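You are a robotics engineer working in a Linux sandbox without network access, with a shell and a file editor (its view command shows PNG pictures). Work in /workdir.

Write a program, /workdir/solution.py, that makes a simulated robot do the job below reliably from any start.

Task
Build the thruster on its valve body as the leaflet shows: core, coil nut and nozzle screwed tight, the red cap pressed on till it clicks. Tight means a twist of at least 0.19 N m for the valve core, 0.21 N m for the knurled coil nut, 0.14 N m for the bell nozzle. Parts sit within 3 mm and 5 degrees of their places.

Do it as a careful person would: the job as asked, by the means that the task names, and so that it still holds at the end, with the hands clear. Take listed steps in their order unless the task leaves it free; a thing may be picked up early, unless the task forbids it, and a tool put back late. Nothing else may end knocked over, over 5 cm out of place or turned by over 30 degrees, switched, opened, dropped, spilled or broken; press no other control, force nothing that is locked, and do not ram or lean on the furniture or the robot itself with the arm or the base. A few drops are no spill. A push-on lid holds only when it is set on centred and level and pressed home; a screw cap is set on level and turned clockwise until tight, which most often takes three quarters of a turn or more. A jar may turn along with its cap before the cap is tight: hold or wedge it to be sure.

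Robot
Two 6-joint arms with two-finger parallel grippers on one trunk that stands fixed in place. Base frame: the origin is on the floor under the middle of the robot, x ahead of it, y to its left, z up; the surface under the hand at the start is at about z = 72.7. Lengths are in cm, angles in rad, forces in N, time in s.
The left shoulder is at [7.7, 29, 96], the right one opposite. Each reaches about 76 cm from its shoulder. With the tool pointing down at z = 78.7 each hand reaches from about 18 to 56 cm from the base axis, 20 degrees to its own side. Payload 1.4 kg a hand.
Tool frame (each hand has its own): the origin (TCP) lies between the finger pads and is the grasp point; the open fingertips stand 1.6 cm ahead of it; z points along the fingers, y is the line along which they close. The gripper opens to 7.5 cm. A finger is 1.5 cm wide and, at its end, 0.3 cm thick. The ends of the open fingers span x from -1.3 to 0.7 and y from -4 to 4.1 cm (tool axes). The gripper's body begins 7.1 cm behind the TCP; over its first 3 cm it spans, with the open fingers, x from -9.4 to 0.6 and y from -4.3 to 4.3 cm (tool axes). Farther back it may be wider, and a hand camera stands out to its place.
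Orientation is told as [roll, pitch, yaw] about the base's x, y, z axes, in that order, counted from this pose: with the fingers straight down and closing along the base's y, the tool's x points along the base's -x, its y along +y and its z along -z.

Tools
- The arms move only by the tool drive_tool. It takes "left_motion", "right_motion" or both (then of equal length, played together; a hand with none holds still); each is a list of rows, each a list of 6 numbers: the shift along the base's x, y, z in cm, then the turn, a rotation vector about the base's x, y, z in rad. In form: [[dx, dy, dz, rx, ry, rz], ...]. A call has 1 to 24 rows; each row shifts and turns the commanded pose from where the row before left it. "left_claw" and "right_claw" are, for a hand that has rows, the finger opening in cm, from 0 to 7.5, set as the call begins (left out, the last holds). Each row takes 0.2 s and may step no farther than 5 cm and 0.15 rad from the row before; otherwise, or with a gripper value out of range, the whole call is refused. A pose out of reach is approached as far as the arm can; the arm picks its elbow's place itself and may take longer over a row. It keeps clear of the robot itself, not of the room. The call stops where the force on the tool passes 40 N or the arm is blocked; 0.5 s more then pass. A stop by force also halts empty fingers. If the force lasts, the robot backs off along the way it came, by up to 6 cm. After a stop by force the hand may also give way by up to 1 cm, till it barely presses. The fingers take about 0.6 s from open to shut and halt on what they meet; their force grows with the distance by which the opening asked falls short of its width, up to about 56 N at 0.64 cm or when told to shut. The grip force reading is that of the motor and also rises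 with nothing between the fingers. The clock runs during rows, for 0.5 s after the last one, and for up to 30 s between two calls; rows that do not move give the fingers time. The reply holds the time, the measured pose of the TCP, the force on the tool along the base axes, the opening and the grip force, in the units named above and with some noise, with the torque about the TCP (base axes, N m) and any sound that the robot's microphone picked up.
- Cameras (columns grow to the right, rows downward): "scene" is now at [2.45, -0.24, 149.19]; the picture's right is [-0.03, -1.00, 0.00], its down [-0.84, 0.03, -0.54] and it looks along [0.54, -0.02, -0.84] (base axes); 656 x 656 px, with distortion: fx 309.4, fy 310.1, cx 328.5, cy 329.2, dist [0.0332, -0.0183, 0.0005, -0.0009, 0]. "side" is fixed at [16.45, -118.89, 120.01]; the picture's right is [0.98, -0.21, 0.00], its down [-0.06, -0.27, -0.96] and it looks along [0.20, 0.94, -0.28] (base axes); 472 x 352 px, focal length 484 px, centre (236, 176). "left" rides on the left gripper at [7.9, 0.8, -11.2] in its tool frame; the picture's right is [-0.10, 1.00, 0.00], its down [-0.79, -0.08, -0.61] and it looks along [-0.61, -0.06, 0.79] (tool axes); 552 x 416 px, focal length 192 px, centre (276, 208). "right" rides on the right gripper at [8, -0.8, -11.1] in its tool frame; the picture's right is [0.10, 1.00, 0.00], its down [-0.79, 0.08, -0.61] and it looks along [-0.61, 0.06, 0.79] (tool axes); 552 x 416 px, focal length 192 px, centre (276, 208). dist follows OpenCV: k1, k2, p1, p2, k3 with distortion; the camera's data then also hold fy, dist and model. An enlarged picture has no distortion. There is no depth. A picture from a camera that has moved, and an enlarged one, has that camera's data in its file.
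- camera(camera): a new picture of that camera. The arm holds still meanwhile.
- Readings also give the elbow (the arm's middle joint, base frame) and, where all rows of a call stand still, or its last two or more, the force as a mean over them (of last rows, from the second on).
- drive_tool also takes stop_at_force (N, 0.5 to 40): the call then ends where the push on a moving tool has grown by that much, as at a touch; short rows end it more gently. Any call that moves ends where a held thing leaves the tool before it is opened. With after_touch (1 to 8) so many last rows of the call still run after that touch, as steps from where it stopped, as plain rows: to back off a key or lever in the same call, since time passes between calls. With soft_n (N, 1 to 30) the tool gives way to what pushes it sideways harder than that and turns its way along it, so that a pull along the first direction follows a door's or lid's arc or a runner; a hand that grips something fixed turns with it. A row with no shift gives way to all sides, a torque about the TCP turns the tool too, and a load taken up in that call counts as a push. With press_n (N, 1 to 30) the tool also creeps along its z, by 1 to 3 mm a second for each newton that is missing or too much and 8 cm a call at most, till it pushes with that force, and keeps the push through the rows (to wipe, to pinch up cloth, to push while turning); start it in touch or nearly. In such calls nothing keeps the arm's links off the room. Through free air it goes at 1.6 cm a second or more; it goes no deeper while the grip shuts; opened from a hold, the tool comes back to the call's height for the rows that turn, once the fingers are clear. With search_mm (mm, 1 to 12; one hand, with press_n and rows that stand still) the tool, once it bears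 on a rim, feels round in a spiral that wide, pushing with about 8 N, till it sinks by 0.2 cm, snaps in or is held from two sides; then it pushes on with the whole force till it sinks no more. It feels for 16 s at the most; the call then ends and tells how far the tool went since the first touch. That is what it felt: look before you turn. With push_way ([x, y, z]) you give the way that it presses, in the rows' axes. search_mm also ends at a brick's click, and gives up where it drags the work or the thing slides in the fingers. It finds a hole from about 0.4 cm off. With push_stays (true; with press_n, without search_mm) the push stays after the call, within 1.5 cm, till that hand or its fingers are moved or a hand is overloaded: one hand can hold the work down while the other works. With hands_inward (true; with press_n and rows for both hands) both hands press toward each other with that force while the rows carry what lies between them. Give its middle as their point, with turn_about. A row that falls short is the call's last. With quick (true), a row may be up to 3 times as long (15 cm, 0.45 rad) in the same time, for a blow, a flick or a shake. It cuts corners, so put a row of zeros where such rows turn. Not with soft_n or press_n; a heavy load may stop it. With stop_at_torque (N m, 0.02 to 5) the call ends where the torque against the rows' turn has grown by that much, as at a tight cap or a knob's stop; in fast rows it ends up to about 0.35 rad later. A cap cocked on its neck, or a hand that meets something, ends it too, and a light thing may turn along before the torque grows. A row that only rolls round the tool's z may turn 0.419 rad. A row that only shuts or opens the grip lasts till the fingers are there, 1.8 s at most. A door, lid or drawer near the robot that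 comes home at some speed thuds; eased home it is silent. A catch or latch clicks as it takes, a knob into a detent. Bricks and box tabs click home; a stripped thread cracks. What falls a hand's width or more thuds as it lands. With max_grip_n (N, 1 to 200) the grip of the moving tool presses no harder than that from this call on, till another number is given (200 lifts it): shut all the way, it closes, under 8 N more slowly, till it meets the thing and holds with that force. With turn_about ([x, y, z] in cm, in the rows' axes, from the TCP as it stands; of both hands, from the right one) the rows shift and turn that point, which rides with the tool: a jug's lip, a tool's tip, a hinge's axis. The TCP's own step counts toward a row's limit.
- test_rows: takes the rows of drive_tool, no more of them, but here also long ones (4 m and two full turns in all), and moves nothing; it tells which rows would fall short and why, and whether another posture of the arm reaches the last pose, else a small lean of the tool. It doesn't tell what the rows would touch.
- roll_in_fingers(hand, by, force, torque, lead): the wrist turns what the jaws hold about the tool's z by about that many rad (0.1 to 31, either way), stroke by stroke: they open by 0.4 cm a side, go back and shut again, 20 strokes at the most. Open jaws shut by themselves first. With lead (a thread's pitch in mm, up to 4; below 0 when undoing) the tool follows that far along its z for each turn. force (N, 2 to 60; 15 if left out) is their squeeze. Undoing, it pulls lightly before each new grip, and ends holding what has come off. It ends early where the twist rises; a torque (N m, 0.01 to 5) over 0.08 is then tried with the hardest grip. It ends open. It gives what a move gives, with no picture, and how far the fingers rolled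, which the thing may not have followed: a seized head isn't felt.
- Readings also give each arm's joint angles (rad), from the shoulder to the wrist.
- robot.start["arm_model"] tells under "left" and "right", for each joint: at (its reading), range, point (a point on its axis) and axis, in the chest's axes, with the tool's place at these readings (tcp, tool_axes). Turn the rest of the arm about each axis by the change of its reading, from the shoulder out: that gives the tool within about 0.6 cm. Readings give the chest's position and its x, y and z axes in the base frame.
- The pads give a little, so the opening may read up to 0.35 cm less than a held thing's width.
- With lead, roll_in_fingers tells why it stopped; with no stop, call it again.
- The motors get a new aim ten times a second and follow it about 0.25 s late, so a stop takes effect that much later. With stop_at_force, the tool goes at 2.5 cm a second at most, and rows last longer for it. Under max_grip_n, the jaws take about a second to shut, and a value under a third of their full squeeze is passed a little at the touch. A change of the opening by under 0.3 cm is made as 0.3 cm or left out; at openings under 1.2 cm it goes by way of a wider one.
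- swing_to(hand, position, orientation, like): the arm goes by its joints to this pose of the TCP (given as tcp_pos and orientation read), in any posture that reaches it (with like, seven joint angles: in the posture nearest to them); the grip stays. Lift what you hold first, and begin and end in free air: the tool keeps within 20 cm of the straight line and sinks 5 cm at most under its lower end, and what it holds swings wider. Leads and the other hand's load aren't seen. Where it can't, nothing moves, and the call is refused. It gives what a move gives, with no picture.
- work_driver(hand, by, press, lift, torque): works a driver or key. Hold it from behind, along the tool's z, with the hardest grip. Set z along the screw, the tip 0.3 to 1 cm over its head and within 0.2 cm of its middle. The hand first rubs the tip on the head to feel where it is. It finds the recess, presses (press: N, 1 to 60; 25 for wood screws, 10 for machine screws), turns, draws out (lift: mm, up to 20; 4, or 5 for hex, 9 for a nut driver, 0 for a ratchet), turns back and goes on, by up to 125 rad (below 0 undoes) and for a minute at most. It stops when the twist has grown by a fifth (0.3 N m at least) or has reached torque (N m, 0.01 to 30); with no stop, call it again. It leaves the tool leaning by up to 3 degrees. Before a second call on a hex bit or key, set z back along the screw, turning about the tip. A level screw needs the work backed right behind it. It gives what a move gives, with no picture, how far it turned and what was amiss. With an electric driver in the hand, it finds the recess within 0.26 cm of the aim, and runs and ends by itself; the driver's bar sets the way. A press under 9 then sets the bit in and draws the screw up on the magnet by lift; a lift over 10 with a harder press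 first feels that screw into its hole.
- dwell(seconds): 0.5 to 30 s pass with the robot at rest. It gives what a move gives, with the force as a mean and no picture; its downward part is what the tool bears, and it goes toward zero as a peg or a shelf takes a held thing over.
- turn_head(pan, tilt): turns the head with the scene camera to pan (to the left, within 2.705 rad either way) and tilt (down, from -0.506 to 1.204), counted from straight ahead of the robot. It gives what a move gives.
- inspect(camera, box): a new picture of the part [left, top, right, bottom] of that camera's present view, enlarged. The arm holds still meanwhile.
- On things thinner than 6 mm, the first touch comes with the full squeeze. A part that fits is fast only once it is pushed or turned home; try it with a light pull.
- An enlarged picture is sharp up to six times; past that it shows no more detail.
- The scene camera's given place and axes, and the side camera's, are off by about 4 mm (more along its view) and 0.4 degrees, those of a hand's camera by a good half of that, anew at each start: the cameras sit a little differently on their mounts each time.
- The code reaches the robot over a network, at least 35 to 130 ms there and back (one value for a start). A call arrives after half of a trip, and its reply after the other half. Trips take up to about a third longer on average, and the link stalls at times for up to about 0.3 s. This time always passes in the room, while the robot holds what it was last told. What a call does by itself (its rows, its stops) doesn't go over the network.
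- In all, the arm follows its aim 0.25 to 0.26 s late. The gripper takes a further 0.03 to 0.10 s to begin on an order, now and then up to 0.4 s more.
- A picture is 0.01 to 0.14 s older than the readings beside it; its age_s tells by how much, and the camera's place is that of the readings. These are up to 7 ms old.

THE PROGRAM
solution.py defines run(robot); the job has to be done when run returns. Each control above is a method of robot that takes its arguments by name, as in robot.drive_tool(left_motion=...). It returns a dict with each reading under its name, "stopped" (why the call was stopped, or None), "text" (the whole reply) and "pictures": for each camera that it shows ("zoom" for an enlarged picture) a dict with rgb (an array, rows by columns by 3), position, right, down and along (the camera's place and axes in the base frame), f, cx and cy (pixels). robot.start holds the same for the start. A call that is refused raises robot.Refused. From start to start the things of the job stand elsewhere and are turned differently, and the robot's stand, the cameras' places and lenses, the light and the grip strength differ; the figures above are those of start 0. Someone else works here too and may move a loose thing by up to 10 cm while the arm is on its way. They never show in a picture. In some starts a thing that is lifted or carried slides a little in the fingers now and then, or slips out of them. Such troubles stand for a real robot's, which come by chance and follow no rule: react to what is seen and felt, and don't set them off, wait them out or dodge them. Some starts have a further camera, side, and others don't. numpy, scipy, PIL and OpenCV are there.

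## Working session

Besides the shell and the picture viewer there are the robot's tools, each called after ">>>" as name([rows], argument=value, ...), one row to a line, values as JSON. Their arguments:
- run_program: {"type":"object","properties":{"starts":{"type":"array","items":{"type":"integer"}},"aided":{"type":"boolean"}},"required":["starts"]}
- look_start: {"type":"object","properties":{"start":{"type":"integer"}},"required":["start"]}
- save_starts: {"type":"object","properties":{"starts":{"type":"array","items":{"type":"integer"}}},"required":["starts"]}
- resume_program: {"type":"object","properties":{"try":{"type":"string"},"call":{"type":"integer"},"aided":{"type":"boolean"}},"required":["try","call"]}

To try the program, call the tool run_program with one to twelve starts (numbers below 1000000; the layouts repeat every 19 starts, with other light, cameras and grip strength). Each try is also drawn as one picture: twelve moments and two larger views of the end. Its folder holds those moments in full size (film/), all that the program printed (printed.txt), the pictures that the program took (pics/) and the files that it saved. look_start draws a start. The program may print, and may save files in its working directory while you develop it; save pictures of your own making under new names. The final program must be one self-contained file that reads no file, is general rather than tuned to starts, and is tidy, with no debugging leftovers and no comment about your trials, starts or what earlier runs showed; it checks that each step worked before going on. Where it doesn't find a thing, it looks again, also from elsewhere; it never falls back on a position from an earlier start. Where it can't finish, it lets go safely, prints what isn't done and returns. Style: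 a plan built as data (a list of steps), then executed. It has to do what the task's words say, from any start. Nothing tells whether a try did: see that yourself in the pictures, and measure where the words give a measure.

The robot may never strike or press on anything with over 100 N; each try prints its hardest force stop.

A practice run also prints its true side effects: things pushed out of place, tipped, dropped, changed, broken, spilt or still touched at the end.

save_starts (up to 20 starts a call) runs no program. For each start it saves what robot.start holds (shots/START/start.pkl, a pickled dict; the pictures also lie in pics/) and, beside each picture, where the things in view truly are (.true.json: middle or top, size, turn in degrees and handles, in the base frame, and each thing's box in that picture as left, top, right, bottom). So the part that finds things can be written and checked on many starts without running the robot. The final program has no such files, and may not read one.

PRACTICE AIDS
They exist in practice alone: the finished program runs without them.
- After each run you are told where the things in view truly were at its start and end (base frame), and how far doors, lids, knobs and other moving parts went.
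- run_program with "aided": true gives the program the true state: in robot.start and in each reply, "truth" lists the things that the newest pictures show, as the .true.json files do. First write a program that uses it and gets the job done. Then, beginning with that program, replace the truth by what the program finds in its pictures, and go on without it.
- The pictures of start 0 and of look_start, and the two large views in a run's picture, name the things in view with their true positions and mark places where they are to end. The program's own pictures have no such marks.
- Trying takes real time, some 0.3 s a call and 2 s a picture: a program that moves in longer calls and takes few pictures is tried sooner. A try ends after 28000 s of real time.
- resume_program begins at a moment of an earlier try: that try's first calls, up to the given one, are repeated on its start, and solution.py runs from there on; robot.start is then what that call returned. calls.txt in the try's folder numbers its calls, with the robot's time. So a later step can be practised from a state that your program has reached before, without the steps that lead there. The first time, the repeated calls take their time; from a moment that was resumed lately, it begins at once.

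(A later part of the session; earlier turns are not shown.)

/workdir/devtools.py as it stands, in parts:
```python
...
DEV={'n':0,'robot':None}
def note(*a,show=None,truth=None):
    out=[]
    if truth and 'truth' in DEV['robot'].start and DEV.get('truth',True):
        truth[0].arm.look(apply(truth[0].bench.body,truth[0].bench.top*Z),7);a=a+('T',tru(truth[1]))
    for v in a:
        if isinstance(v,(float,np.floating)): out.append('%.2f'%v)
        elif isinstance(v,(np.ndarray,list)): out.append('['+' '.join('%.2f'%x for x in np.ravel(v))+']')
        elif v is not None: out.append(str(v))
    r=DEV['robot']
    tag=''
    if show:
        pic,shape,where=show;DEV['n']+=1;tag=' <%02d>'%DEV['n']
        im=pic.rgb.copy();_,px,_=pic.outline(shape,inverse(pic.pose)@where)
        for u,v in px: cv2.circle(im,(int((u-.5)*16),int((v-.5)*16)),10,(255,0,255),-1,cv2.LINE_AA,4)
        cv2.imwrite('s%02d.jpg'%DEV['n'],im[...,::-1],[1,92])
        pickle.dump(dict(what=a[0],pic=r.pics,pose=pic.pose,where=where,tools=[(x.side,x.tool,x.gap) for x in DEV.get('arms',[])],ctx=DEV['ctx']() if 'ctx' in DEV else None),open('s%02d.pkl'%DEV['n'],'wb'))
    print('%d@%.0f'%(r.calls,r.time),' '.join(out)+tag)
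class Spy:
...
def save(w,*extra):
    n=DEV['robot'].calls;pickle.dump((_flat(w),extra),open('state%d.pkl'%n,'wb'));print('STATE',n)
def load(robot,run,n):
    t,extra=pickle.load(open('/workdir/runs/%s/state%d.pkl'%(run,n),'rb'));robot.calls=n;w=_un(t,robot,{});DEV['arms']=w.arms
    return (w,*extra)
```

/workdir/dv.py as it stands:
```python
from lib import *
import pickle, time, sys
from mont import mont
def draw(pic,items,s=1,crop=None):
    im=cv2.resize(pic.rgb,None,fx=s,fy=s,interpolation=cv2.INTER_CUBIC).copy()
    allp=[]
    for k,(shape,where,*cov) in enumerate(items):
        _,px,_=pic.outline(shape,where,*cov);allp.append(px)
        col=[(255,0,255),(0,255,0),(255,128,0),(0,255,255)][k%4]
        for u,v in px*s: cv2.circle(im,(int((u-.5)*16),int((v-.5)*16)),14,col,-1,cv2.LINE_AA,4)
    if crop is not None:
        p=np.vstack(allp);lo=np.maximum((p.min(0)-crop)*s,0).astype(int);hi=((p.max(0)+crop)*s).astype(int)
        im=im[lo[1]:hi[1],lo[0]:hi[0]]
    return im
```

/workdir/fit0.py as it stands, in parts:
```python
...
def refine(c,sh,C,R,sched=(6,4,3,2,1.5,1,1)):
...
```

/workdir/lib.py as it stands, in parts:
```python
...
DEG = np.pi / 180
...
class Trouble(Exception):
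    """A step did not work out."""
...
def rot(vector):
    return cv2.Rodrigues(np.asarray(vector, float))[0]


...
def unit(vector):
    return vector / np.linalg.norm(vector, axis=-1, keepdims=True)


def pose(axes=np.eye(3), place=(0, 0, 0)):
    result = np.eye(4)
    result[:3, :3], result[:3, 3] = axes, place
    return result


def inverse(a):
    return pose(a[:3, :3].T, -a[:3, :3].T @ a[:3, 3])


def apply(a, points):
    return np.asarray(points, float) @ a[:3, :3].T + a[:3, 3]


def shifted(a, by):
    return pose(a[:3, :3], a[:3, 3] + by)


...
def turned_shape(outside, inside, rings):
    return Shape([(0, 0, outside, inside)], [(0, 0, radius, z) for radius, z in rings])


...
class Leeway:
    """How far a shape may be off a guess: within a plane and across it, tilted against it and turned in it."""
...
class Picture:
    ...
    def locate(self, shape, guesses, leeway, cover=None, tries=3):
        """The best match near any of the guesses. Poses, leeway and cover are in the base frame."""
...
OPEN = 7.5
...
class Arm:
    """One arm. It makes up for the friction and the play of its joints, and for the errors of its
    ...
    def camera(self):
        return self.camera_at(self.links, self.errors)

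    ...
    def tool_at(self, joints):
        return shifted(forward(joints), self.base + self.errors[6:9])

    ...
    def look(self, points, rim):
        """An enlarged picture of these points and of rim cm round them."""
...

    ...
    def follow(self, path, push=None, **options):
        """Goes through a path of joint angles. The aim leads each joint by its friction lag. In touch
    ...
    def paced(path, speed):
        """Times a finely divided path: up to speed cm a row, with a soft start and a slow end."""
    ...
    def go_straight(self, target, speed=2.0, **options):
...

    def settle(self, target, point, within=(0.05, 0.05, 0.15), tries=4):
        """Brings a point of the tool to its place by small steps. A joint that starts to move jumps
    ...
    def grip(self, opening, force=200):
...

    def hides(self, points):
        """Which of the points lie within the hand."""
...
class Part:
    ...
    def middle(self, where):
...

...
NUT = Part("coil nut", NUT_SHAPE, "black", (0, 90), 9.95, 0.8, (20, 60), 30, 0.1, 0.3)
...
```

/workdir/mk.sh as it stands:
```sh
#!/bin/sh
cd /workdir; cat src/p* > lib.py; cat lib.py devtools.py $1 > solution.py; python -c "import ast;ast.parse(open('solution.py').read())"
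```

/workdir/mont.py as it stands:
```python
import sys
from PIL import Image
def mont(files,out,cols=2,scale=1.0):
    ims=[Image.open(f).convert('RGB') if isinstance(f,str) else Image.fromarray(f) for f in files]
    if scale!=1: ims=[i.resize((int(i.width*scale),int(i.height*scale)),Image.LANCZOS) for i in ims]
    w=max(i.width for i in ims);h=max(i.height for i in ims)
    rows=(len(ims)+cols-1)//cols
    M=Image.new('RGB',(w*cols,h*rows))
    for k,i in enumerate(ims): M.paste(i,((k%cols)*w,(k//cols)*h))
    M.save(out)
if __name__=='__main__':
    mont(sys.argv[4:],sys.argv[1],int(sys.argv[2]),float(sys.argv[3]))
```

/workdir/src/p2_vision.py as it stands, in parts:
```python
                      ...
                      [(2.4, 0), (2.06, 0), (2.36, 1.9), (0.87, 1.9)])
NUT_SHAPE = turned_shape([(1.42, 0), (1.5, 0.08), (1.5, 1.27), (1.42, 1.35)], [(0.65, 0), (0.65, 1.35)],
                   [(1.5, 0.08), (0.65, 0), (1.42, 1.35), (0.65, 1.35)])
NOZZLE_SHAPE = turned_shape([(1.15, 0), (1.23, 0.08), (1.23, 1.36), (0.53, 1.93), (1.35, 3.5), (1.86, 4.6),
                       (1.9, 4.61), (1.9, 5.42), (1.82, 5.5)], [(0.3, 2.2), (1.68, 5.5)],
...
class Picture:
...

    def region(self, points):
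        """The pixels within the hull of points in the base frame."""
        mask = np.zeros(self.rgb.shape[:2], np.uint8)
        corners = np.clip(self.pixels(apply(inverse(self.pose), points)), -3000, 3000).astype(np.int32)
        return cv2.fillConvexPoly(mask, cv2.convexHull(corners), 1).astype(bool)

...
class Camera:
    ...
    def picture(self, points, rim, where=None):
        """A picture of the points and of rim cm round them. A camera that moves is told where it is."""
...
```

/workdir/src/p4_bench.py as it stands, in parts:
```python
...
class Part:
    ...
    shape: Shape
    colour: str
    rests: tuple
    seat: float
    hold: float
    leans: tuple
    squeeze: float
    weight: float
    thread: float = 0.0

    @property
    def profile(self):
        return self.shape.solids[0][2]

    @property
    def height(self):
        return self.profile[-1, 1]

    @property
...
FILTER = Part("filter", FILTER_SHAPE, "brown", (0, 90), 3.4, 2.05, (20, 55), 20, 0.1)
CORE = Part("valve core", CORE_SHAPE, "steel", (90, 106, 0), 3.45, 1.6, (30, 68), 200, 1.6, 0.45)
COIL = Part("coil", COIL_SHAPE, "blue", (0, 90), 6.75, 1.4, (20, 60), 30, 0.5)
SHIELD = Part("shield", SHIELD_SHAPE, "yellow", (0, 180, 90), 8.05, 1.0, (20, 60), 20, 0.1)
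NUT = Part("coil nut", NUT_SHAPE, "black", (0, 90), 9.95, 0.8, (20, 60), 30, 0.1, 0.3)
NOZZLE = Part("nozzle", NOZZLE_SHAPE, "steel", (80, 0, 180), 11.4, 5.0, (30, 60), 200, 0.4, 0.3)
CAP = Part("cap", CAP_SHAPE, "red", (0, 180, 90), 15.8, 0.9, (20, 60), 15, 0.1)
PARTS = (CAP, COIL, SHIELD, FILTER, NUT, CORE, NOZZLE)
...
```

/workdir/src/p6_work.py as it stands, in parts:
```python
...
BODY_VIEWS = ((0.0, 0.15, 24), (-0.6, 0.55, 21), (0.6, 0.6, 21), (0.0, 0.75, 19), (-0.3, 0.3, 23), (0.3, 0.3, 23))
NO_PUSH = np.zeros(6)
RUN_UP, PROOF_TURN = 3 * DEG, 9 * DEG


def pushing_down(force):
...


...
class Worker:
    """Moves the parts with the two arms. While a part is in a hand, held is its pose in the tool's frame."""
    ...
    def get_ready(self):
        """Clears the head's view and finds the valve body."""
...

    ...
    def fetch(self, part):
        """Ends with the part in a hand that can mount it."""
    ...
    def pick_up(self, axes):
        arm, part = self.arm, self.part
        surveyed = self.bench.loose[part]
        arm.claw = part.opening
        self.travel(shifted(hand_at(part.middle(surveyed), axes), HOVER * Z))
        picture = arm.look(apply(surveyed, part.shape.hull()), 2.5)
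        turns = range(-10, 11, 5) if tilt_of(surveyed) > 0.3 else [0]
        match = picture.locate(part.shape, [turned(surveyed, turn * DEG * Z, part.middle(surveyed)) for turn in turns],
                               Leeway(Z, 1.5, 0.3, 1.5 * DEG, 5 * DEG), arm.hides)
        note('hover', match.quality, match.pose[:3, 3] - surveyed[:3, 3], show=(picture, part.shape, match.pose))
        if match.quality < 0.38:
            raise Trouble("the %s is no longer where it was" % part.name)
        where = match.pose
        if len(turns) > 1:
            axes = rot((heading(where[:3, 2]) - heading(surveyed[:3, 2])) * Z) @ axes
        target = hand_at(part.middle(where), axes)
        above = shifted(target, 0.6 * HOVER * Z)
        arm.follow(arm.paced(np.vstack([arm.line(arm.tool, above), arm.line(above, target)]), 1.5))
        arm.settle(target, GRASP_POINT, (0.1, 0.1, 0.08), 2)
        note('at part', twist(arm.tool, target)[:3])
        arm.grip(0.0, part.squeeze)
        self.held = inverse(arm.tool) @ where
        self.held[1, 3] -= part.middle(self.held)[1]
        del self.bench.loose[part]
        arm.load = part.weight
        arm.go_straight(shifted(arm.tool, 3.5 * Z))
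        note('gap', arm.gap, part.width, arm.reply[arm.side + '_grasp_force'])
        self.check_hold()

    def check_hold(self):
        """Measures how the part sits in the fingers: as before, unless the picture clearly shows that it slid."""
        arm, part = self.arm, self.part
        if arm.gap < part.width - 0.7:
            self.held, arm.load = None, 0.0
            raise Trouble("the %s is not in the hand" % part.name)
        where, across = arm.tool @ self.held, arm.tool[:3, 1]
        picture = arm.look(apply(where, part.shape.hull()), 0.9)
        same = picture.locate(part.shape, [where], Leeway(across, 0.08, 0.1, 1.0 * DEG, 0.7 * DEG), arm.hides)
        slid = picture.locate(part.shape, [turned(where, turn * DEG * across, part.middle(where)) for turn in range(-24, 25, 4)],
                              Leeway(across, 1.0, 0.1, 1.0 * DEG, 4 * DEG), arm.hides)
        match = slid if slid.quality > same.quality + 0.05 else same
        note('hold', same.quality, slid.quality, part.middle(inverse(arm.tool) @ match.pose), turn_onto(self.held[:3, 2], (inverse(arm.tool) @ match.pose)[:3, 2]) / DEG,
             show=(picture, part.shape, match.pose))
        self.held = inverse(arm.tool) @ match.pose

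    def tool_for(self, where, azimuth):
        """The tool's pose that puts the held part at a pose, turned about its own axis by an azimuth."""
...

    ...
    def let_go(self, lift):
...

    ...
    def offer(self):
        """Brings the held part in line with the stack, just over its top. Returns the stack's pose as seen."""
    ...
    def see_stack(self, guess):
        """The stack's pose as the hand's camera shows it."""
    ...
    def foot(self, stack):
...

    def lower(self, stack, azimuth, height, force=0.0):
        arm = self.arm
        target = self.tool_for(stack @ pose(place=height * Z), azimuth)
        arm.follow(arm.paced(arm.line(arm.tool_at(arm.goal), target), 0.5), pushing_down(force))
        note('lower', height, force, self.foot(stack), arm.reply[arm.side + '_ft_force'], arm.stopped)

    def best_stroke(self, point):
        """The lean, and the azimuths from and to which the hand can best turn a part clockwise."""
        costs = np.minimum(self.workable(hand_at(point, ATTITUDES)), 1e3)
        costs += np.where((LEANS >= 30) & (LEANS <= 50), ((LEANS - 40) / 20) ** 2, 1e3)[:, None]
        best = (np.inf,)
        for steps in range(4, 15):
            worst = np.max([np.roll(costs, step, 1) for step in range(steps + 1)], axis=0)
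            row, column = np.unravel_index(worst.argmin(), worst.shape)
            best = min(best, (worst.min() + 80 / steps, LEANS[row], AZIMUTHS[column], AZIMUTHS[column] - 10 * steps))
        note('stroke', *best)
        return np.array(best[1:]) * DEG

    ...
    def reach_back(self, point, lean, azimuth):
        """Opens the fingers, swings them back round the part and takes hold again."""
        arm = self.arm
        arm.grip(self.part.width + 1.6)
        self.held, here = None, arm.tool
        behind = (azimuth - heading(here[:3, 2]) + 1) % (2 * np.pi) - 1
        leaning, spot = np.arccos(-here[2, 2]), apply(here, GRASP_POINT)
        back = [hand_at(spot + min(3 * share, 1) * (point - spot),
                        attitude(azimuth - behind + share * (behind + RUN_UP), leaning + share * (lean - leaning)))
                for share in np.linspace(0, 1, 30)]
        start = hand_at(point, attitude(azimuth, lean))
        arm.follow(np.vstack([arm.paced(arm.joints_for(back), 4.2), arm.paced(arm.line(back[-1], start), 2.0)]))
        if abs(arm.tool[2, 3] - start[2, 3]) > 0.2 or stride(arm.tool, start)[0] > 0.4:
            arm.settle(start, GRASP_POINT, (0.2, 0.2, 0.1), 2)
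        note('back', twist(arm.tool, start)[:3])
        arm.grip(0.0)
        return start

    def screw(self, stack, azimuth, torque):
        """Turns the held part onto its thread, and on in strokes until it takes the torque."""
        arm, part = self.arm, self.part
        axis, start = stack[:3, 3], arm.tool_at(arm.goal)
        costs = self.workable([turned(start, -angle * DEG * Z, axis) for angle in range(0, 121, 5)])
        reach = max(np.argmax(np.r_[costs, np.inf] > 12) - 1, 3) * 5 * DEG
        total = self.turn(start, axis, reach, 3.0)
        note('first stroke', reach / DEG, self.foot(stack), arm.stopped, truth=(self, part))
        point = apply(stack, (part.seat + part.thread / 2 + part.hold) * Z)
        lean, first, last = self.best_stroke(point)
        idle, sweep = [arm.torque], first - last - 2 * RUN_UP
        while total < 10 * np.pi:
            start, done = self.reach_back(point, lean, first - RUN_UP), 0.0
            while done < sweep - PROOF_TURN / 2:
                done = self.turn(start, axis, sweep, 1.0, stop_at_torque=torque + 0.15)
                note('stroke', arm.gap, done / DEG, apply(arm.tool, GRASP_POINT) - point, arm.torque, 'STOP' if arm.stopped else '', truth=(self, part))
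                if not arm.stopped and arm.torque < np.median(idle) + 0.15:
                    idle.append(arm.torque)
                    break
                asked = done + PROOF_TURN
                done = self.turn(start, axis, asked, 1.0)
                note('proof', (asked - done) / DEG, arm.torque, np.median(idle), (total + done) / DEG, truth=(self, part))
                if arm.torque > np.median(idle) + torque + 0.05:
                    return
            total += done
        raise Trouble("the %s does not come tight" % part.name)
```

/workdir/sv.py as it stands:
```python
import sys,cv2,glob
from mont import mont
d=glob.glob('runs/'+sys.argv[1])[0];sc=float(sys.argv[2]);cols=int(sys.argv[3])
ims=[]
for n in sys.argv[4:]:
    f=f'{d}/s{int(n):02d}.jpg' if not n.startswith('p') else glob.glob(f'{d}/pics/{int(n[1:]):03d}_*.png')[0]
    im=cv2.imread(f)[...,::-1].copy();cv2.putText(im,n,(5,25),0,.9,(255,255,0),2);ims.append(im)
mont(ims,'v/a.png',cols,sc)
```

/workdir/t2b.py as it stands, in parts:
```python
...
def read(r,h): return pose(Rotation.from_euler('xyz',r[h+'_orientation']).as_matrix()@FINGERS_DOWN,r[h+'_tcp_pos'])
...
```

```bash
cd /workdir; awk -F@ '$1+0>=72 && $1+0<=236' runs/017_start5/printed.txt | grep -v ' back \|STATE' | cut -c1-150
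```

```text
77@111 stroke 4.12 104.52 [0.01 -0.04 0.30] 0.04  T [52.0, 4.0, 81.0] y51.0 t0
82@123 stroke 4.12 103.57 [-0.22 0.05 -0.13] 0.06  T [52.0, 4.0, 81.0] y-53.0 t0
87@136 stroke 4.09 103.85 [-0.09 0.01 -0.04] 0.10  T [52.0, 4.0, 80.9] y-156.0 t0
92@148 stroke 4.12 103.71 [-0.12 0.04 0.01] 0.09  T [52.0, 4.0, 80.9] y101.0 t0
97@161 stroke 4.06 104.06 [-0.21 0.05 -0.21] 0.12  T [52.0, 4.0, 80.9] y-3.0 t0
102@174 stroke 4.16 104.13 [-0.09 0.00 -0.15] 0.08  T [52.0, 4.0, 80.8] y-107.0 t0
107@186 stroke 4.09 103.60 [-0.13 0.01 -0.05] 0.09  T [52.0, 4.0, 80.8] y149.0 t0
112@198 stroke 4.16 104.50 [-0.26 0.07 -0.23] 0.03  T [52.0, 4.0, 80.7] y45.0 t0
117@211 stroke 4.09 104.50 [-0.03 -0.01 0.02] 0.05  T [52.0, 4.0, 80.7] y-60.0 t0
122@222 stroke 4.12 75.21 [-0.14 -0.29 -0.12] -0.37 STOP T [52.0, 4.0, 80.7] y-130.0 t0
124@224 proof 6.08 0.82 0.08 1094.51 T [52.0, 4.0, 80.7] y-130.0 t0
127@228 T [52.0, 4.0, 80.7] y-130.0 t0
128@233 travel [0.04 -0.33 -0.81]
130@233 grasp coil left 0.51 False
131@239 travel [0.28 -0.16 0.09]
132@239 calib left 0.74 [1.01 -1.29 0.89 -0.09 -0.02 0.06]
133@242 travel [0.33 -0.08 0.61]
134@242 calib left 0.65 [-0.43 0.10 0.08 0.01 -0.00 -0.00]
135@247 travel [-0.00 0.08 -0.03]
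136@247 calib left 0.69 [-0.30 -0.21 0.17 -0.01 -0.00 -0.00]
137@252 travel [0.41 -0.09 -0.12]
138@252 hover 0.84 [0.09 0.41 -0.12] <11>
141@256 at part [0.12 -0.03 0.07]
143@259 gap 3.89 4.00 30.70
144@259 hold 0.79 0.79 [0.06 0.07 1.26] [0.03 -0.09 -0.02] <12>
144@259 offer 330.00 0.09
145@263 travel [0.06 -0.17 0.46]
146@263 hold 0.83 0.83 [0.07 0.07 1.24] [-0.00 0.00 0.00] <13>
147@263 stack 0.68 [-0.03 -0.10 -0.17 -0.09 -0.00 0.18] foot [-0.08 0.26 14.56] <14>
150@265 stack 0.66 [0.04 -0.19 0.07 -0.23 -0.18 0.07] foot [0.05 0.03 13.35] <15>
152@267 settled [-0.07 0.01 13.06]
153@270 lower 8.25 0.00 [-0.14 0.12 8.26] [0.50 -0.10 -0.30]
154@270 T [52.0, 4.0, 82.5] y71.0 t0
155@271 lower 7.25 0.00 [-0.12 0.07 7.31] [-0.20 -0.20 0.10]
156@271 T [52.0, 4.0, 81.5] y71.0 t0
157@272 lower 6.65 2.00 [-0.21 0.14 6.54] [-0.80 0.60 3.00]
158@272 T [52.0, 4.0, 80.8] y71.0 t0
159@273 lower 6.45 2.00 [-0.18 0.13 6.53] [-2.10 1.20 3.50]
160@273 T [52.0, 4.0, 80.8] y71.0 t0
163@276 T [52.0, 4.0, 80.8] y71.0 t0
164@282 travel [-0.10 -0.19 -0.69]
166@282 grasp shield right 1.05 False
167@286 travel [0.37 0.22 0.48]
168@286 hover 0.85 [-0.27 0.23 -0.14] <16>
170@289 at part [0.03 -0.00 -0.02]
172@292 gap 4.72 4.80 19.80
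173@292 hold 0.74 0.74 [0.29 0.01 1.24] [0.15 0.07 -0.13] <17>
173@292 offer 40.00 0.16
174@296 travel [-0.02 -0.26 -0.04]
175@296 hold 0.68 0.69 [0.29 0.01 1.24] [-0.01 0.05 0.01] <18>
176@296 stack 0.61 [0.26 0.01 -0.04 0.32 -0.62 0.01] foot [-0.06 0.31 14.94] <19>
180@300 stack 0.60 [0.19 0.04 -0.02 0.33 -0.63 0.12] foot [0.05 -0.02 13.49] <20>
183@303 settled [-0.02 -0.02 12.97]
184@306 lower 9.55 0.00 [0.01 -0.01 9.59] [0.20 -1.10 0.90]
185@306 T [52.0, 3.9, 83.3] y104.0 t1
186@307 lower 8.55 0.00 [0.04 0.04 8.60] [-1.00 -0.20 0.20]
187@307 T [52.1, 4.0, 82.3] y104.0 t1
188@308 lower 7.95 2.00 [-0.09 0.04 7.84] [0.90 -0.50 4.00]
189@308 T [52.0, 4.0, 81.6] y104.0 t1
190@309 lower 7.75 2.00 [-0.10 0.03 7.81] [-1.10 -1.90 5.20]
191@309 T [52.0, 4.0, 81.6] y104.0 t1
194@313 T [52.0, 4.0, 81.6] y104.0 t0
195@318 travel [-0.03 -0.01 -0.83]
197@318 grasp coil nut left 1.01 False
199@326 travel [-0.32 0.14 0.10]
200@326 hover 0.69 [-0.15 0.02 0.19] <21>
202@329 at part [0.08 -0.02 -0.06]
204@332 gap 2.81 3.00 30.30
205@332 hold 0.49 0.56 [0.07 0.07 1.73] [0.47 -0.20 -0.39] <22>
205@332 offer 0.00 0.18
206@338 travel [-0.09 0.13 -0.22]
207@338 hold 0.64 0.64 [0.11 0.07 1.67] [0.05 0.03 -0.04] <23>
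208@338 stack 0.63 [0.06 -0.02 -0.16 -0.05 -0.84 0.02] foot [0.19 -0.11 15.25] <24>
214@344 stack 0.62 [0.25 -0.08 -0.12 -0.27 -1.06 0.35] foot [-0.10 0.07 13.35] <25>
219@349 settled [0.06 0.08 13.02]
220@350 lower 11.75 0.00 [0.38 -0.07 12.67] [-2.50 -0.10 3.70]
221@350 T [52.9, 3.9, 85.9] y15.0 t2
222@352 lower 10.75 0.00 [0.88 -0.21 12.25] [-2.70 0.60 5.70]
223@352 T [53.3, 3.7, 85.6] y15.0 t3
224@353 lower 10.15 2.00 [1.04 -0.20 11.98] [-2.80 0.90 8.30]
225@353 T [53.4, 3.7, 85.4] y15.0 t12
226@354 lower 9.95 2.00 [1.18 -0.25 11.87] [-2.10 1.80 8.80]
227@354 T [53.6, 3.7, 85.3] y16.0 t14
229@358 first stroke 105.00 [0.41 -1.71 10.59] T [52.6, 2.1, 84.0] y-89.0 t23
229@358 stroke 6.12 45 40 -100
```

```bash
cd /workdir; python sv.py 017_start5 1 3 21 22 23 24 25 20
```

```text
(no output)
```

View /workdir/v/a.png

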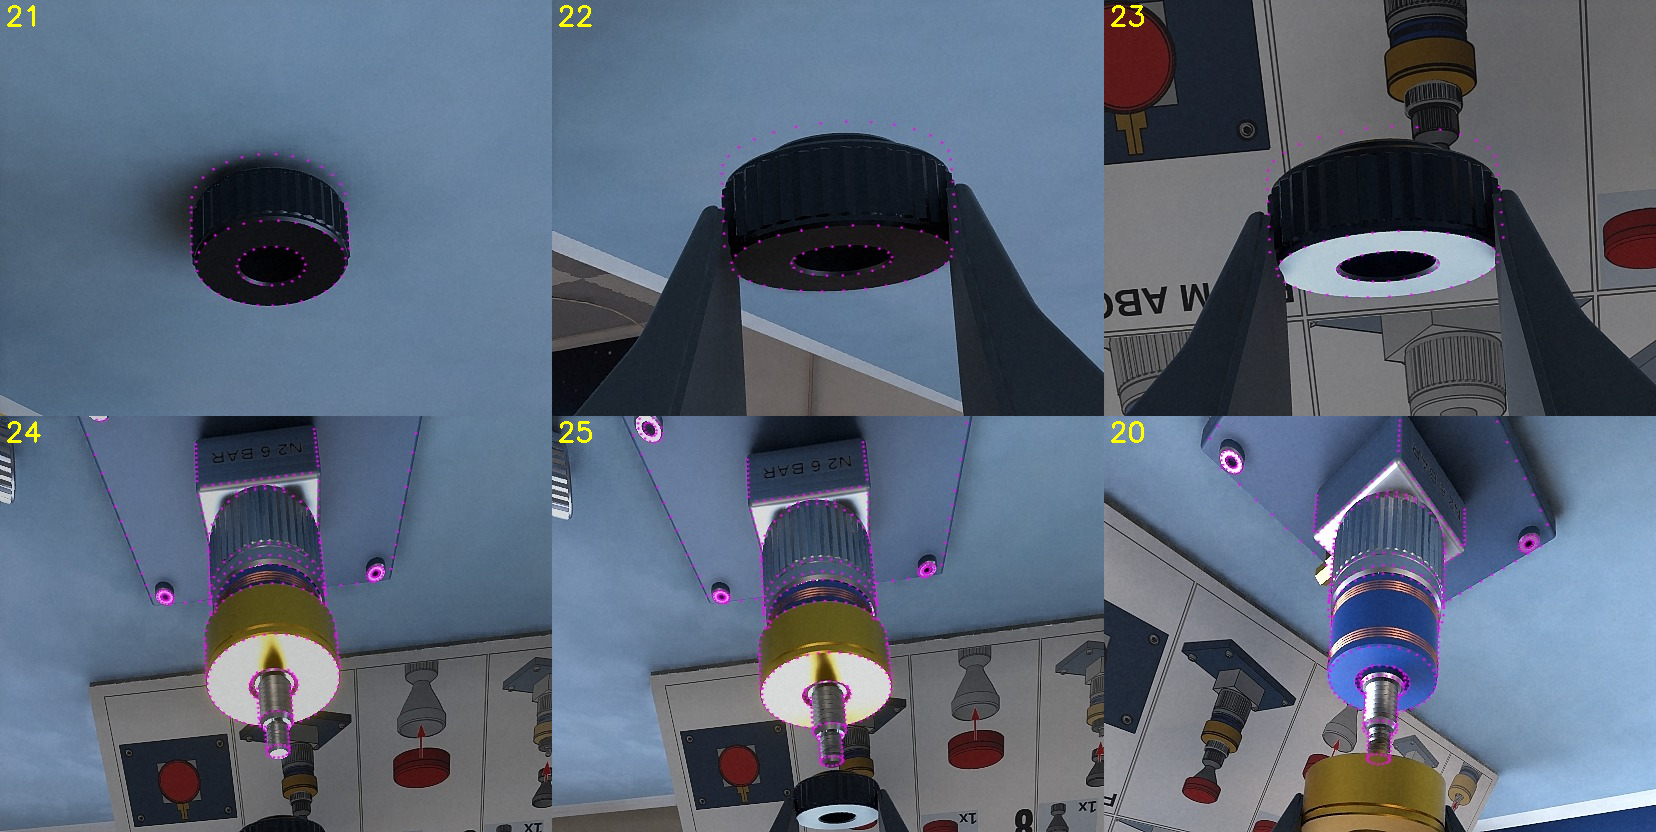

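```bash
cd /workdir; export OMP_NUM_THREADS=1 OPENBLAS_NUM_THREADS=1
cat >> dv.py <<'E'
import json,glob
from PIL import Image
def getpic(run,n):
    d=glob.glob('runs/'+run)[0];r=pickle.load(open(f'{d}/s{n:02d}.pkl','rb'))
    f=sorted(glob.glob(f"{d}/pics/*_zoom.png"));f=[x for x in f if int(x.split('/')[-1][:3])==r['pic']][0]
    j=json.load(open(f[:-3]+'json'));j['rgb']=np.array(Image.open(f).convert('RGB'))
    return Picture(j,r['pose']),r
def hider(r):
    side,tool,gap=min(r['tools'],key=lambda t:np.linalg.norm(t[1][:3,3]-r['pose'][:3,3]))
    class A: pass
    a=A();a.tool=tool;a.gap=gap
    return lambda p: Arm.hides(a,p),tool
def bright(pic,g=.55):
    pic.rgb=(255*(pic.rgb/255.)**g).astype(np.uint8);return pic
E
cat > t10.py <<'E'
from dv import *
S=turned_shape([(1.1,0),(1.1,.2),(1.40,.201),(1.46,.26),(1.46,1.27),(1.40,1.35)],[(0.65,0),(0.65,1.35)],[(1.1,0),(1.46,.26),(1.40,1.35),(0.65,1.35)])
ims=[]
for n in (21,22,23):
    pic,r=getpic('017_start5',n);h,tool=hider(r)
    m=pic.locate(S,[r['where']],Leeway(unit(r['where'][:3,3]-pic.pose[:3,3]),.4,.6,1*DEG,1*DEG),h)
    m=pic.locate(S,[m.pose],Leeway(unit(r['where'][:3,3]-pic.pose[:3,3]),.05,.6,1*DEG,1*DEG),h)
    print(m.quality,NUT.middle(inverse(tool)@m.pose))
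    ims.append(draw(bright(pic,.45),[(S,inverse(pic.pose)@m.pose)],3 if n==21 else 2,12))
mont(ims,'v/a.png',3,1)
E
python t10.py
```

```text
Traceback (most recent call last):
  File "/workdir/t10.py", line 5, in <module>
    pic,r=getpic('017_start5',n);h,tool=hider(r)
          ~~~~~~^^^^^^^^^^^^^^^^
  File "/workdir/dv.py", line 19, in getpic
    f=sorted(glob.glob(f"{d}/pics/*_zoom.png"));f=[x for x in f if int(x.split('/')[-1][:3])==r['pic']][0]
                                                  ~~~~~~~~~~~~~~~~~~~~~~~~~~~~~~~~~~~~~~~~~~~~~~~~~~~~~^^^
IndexError: list index out of range
```

View /workdir/v/a.png

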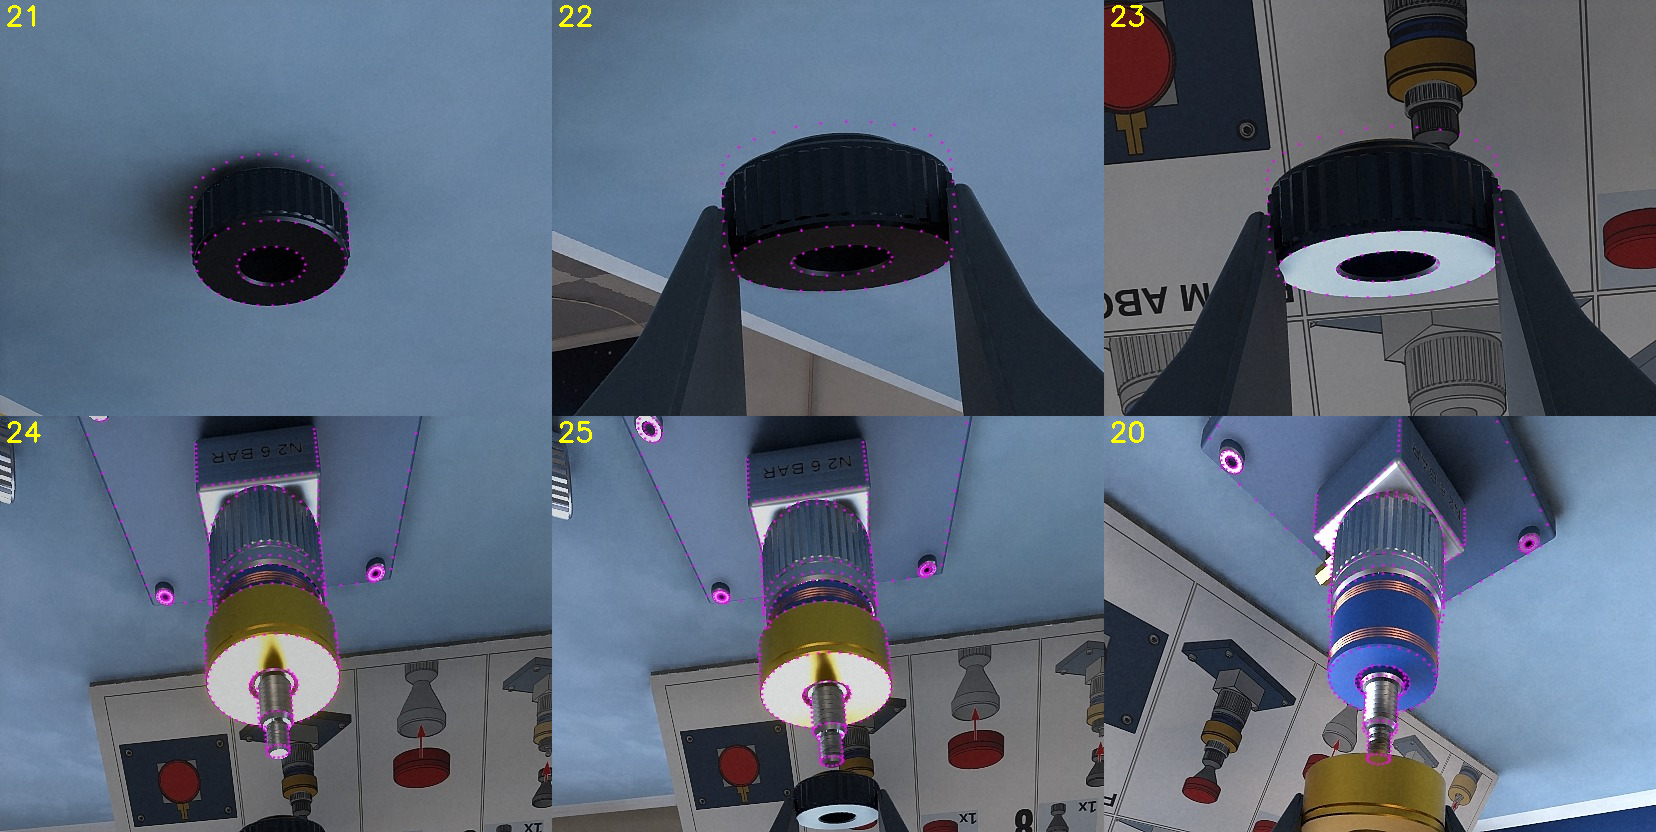

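```bash
cd /workdir; ls runs/017_start5/pics | grep png | tr '\n' ' '; df -h /workdir | tail -1; du -sh runs/017_start5
python - <<'E'
s=open('devtools.py').read()
s=s.replace("pic=r.pics,pose=pic.pose","png=cv2.imencode('.png',pic.rgb)[1],f=pic.focal,c=pic.centre,pose=pic.pose")
open('devtools.py','w').write(s)
s=open('dv.py').read()
a=s.index("    f=sorted(glob.glob(f\"{d}/pics");b=s.index("    return Picture(j,r['pose']),r")
s=s[:a]+'''    j=dict(rgb=cv2.imdecode(r['png'],1),f=r['f'],cx=r['c'][0],cy=r['c'][1],right=X,down=Y,along=Z,position=[0,0,0])
'''+s[b:]
open('dv.py','w').write(s)
E
```

```text
000_left.png 000_right.png 000_scene.png 000_side.png 004_zoom.png 005_zoom.png 006_zoom.png 007_zoom.png 010_zoom.png 012_zoom.png 015_zoom.png 017_zoom.png 025_zoom.png 027_zoom.png 028_zoom.png 032_zoom.png 036_zoom.png 039_zoom.png 041_zoom.png 044_zoom.png 047_zoom.png 048_zoom.png 052_zoom.png 059_zoom.png 062_zoom.png 063_zoom.png 070_zoom.png 073_zoom.png 075_zoom.png 077_zoom.png 080_zoom.png 082_zoom.png 093_zoom.png 100_zoom.png 106_zoom.png 112_zoom.png 118_zoom.png 124_zoom.png 130_zoom.png 136_zoom.png 142_zoom.png 148_zoom.png 150_zoom.png 153_zoom.png 156_zoom.png 157_zoom.png 159_zoom.png 161_zoom.png 164_zoom.png 166_zoom.png 172_zoom.png 175_zoom.png 176_zoom.png 179_zoom.png 183_zoom.png 185_zoom.png 187_zoom.png 189_zoom.png 192_zoom.png 195_zoom.png 196_zoom.png 198_zoom.png 203_zoom.png 205_zoom.png 206_zoom.png 211_zoom.png 216_zoom.png 218_zoom.png 220_zoom.png 222_zoom.png 225_zoom.png 228_zoom.png 229_zoom.png 232_zoom.png 237_zoom.png 240_zoom.png 241_zoom.png 247_zoom.png 254_zoom.png 256_zoom.png 258_zoom.png 260_zoom.png 263_zoom.png 272_zoom.png 274_zoom.png 283_zoom.png 285_zoom.png 291_zoom.png 293_zoom.png 300_zoom.png 302_zoom.png 309_zoom.png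 311_zoom.png 318_zoom.png 320_zoom.png 326_zoom.png 328_zoom.png 335_zoom.png 337_zoom.png 344_zoom.png 346_zoom.png 354_zoom.png 356_zoom.png 363_zoom.png 365_zoom.png 372_zoom.png 374_zoom.png /dev/vda        252G  2.2G   79G   3% /
69M	runs/017_start5
```

```bash
cd /workdir; export OMP_NUM_THREADS=1 OPENBLAS_NUM_THREADS=1
python - <<'E'
from dv import *
d='runs/017_start5'
ins=[int(l.split()[0]) for l in open(d+'/calls.txt') if 'inspect' in l];fs=sorted(glob.glob(d+'/pics/*_zoom.png'))
for f in sorted(glob.glob(d+'/s*.pkl')):
    if 'state' in f: continue
    r=pickle.load(open(f,'rb'));z=fs[ins.index(r['pic'])];j=json.load(open(z[:-3]+'json'))
    r.update(png=cv2.imencode('.png',np.array(Image.open(z).convert('RGB')))[1],f=j['f'],c=(j['cx'],j['cy']));pickle.dump(r,open(f,'wb'))
E
python t10.py
```

```text
0.6585958657485986 [ 3.31395449 -0.37056556  4.55598548]
0.6262865199776745 [-0.11405273  0.05079591  2.00659501]
0.6471930385137892 [-0.10002098  0.0512294   1.98983074]
```

View /workdir/v/a.png

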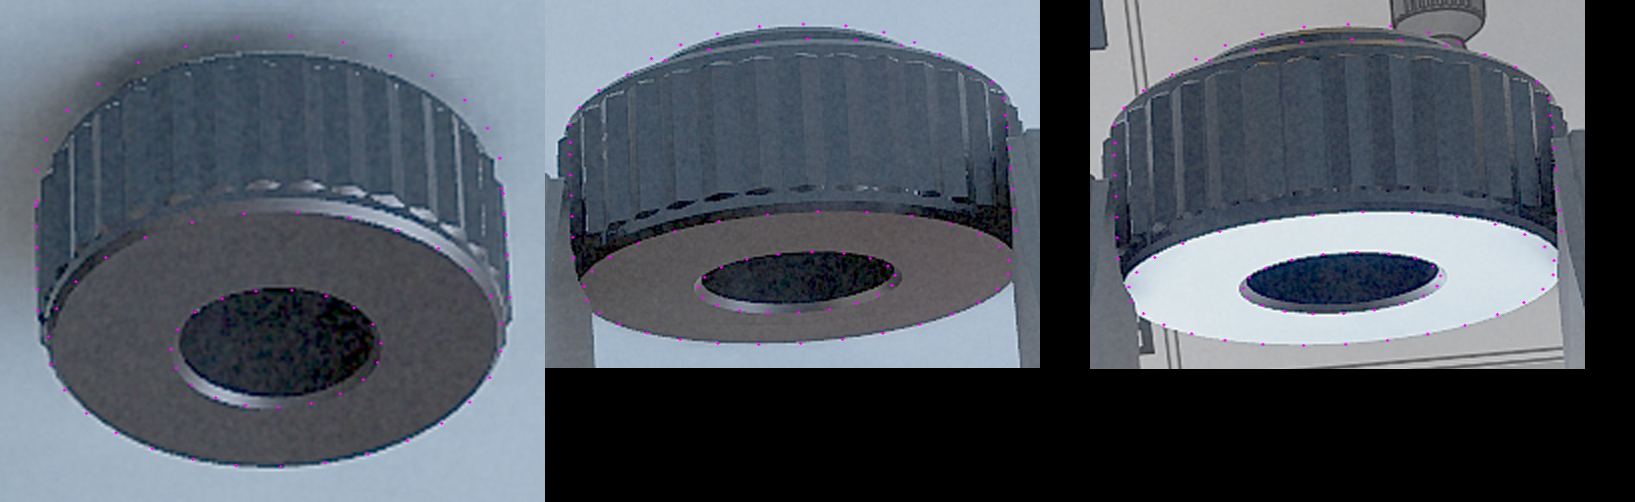

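```bash
cd /workdir; export OMP_NUM_THREADS=1 OPENBLAS_NUM_THREADS=1
python - <<'E'
s=open('src/p2_vision.py').read()
a=s.index("NUT_SHAPE =");b=s.index("NOZZLE_SHAPE =")
s=s[:a]+'''NUT_SHAPE = turned_shape([(1.1, 0), (1.1, 0.22), (1.44, 0.221), (1.49, 0.36), (1.49, 1.2), (1.4, 1.35)],
                         [(0.61, 0), (0.61, 1.3), (0.66, 1.35)],
                         [(1.1, 0.02), (1.45, 0.29), (1.4, 1.35), (0.66, 1.35), (0.61, 1.3)])
'''+s[b:]
s=s.replace('''    def region(self, points):''','''    def refine(self, shape, match, leeway, cover=None):
        """Tries the match nearer and farther too: only its size tells how far away a thing is."""
        sight = unit(match.pose[:3, 3] - self.pose[:3, 3])
        guesses = [shifted(match.pose, depth * sight) for depth in (-0.6, -0.3, 0, 0.3, 0.6)]
        return self.locate(shape, guesses, replace(leeway, normal=sight, sideways=0.12, across=0.4), cover, len(guesses))

    def region(self, points):''')
open('src/p2_vision.py','w').write(s)

s=open('src/p6_work.py').read()
s=s.replace('''        note('hover', match''','''        match = picture.refine(part.shape, match, Leeway(Z, 0, 0, 1 * DEG, 1 * DEG), arm.hides)
        note('hover', match''')
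s=s.replace('''        match = slid if slid.quality > same.quality + 0.05 else same
''','''        match = slid if slid.quality > same.quality + 0.05 else same
        match = picture.refine(part.shape, match, Leeway(Z, 0, 0, 0.7 * DEG, 0.7 * DEG), arm.hides)
''')
s=s.replace("note('hold', same.quality, slid.quality,","note('hold', same.quality, slid.quality, match.quality,")
a=s.index("    def lower(");b=s.index("    def best_stroke")
s=s[:a]+'''    def lower(self, stack, azimuth):
        """Lets the part down by short steps. Where it catches, it is raised a little and tried beside."""
        arm, part = self.arm, self.part
        end, level, misses = part.seat + part.thread + part.snap, self.foot(stack)[2], iter(MISSES)
        line = stack
        while level > end - 0.1:
            level = max(level - 0.8, end - 0.25) if level > end + 0.8 else end - 0.25
            target = self.tool_for(line @ pose(place=level * Z), azimuth)
            arm.follow(arm.paced(arm.line(arm.tool_at(arm.goal), target), 0.5), pushing_down(0.5))
            height = self.foot(stack)[2]
            note('lower', level, self.foot(stack), arm.reply[arm.side + '_ft_force'], arm.stopped)
            if height > max(level + 0.3, end + 0.2):
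                miss = next(misses, None)
                if miss is None:
                    raise Trouble("the %s does not go onto its place" % part.name)
                line, level = shifted(stack, rot(azimuth * Z) @ np.r_[miss, 0]), height + 0.3
                arm.go_straight(shifted(arm.tool, 0.4 * Z), 1.0)
                target = self.tool_for(line @ pose(place=level * Z), azimuth)
                arm.settle(target, self.held[:3, 3])
                note('beside', miss, self.foot(stack), truth=(self, part))

'''+s[b:]
s=s.replace("NO_PUSH = np.zeros(6)\n","NO_PUSH = np.zeros(6)\nMISSES = ((0.15, 0), (-0.15, 0), (0.3, 0), (-0.3, 0), (0, 0.12), (0, -0.12), (0.48, 0), (-0.48, 0))\n")
s=s.replace("if not arm.stopped and arm.torque < np.median(idle) + 0.15:","if not arm.stopped and arm.torque < np.median(idle) + 0.22:")
s=s.replace('''        arm.grip(0.0)
        return start
''','''        arm.grip(0.0)
        if arm.gap < self.part.width - 0.7:
            raise Trouble("the %s is not on its thread" % self.part.name)
        return start
''')
open('src/p6_work.py','w').write(s)
s=open('src/p4_bench.py').read()
s=s.replace("    thread: float = 0.0\n","    thread: float = 0.0\n    snap: float = 0.0\n").replace("15.8, 0.9, (20, 60), 15, 0.1)","15.8, 0.9, (20, 60), 15, 0.1, snap=0.5)")
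s=s.replace("(0, 90), 6.75,","(0, 90), 6.72,").replace("8.05, 1.0","7.97, 1.0").replace("9.95, 0.8,","9.88, 0.85,")
open('src/p4_bench.py','w').write(s)
E
cat > e8.py <<'E'
def seated(w,st):
    if w.held is not None:
        h=w.held.copy();w.check_hold();s2=w.see_stack(st);w.held=h
def run(robot):
    robot=Spy(robot);w=Worker(robot);DEV['arms']=w.arms;DEV['ctx']=lambda:dict(part=w.part.name,mounted={p.name:h for p,h in w.bench.mounted.items()},body=w.bench.body,truth=dict(robot.truth));w.get_ready()
    for p in (FILTER,CORE,COIL,SHIELD,NUT,NOZZLE,CAP):
        save(w)
        for k in range(3):
            try: w.fetch(p);st,az=w.offer();a=w.arm;break
            except Trouble as e: print('TROUBLE',e);w.held=None;w.arm.claw=OPEN
        save(w,st,az)
        w.lower(st,az);seated(w,st);note('seated',truth=(w,p));save(w,st,az)
        if p is CAP: return
        if p.thread: w.screw(st,az,0.21)
        w.let_go(max(w.bench.top,p.seat+p.height)-p.seat-p.hold+2.5);w.bench.mounted[p]=p.seat;note('done',truth=(w,p))
        pic=a.look(apply(st,[2.5*Z,(w.bench.top-2)*Z]),4.5);m=pic.locate(w.bench.stack,[st],Leeway(a.camera[:3,2],.7,.25,.4*DEG,.4*DEG),a.hides);note('after',m.quality,show=(pic,w.bench.stack,m.pose))
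    save(w)
E
sed -i "s/'STOP' if arm.stopped else '', truth=(self, part))/'STOP' if arm.stopped else '')/" src/p6_work.py; ./mk.sh e8.py
```

```text
(no output)
```

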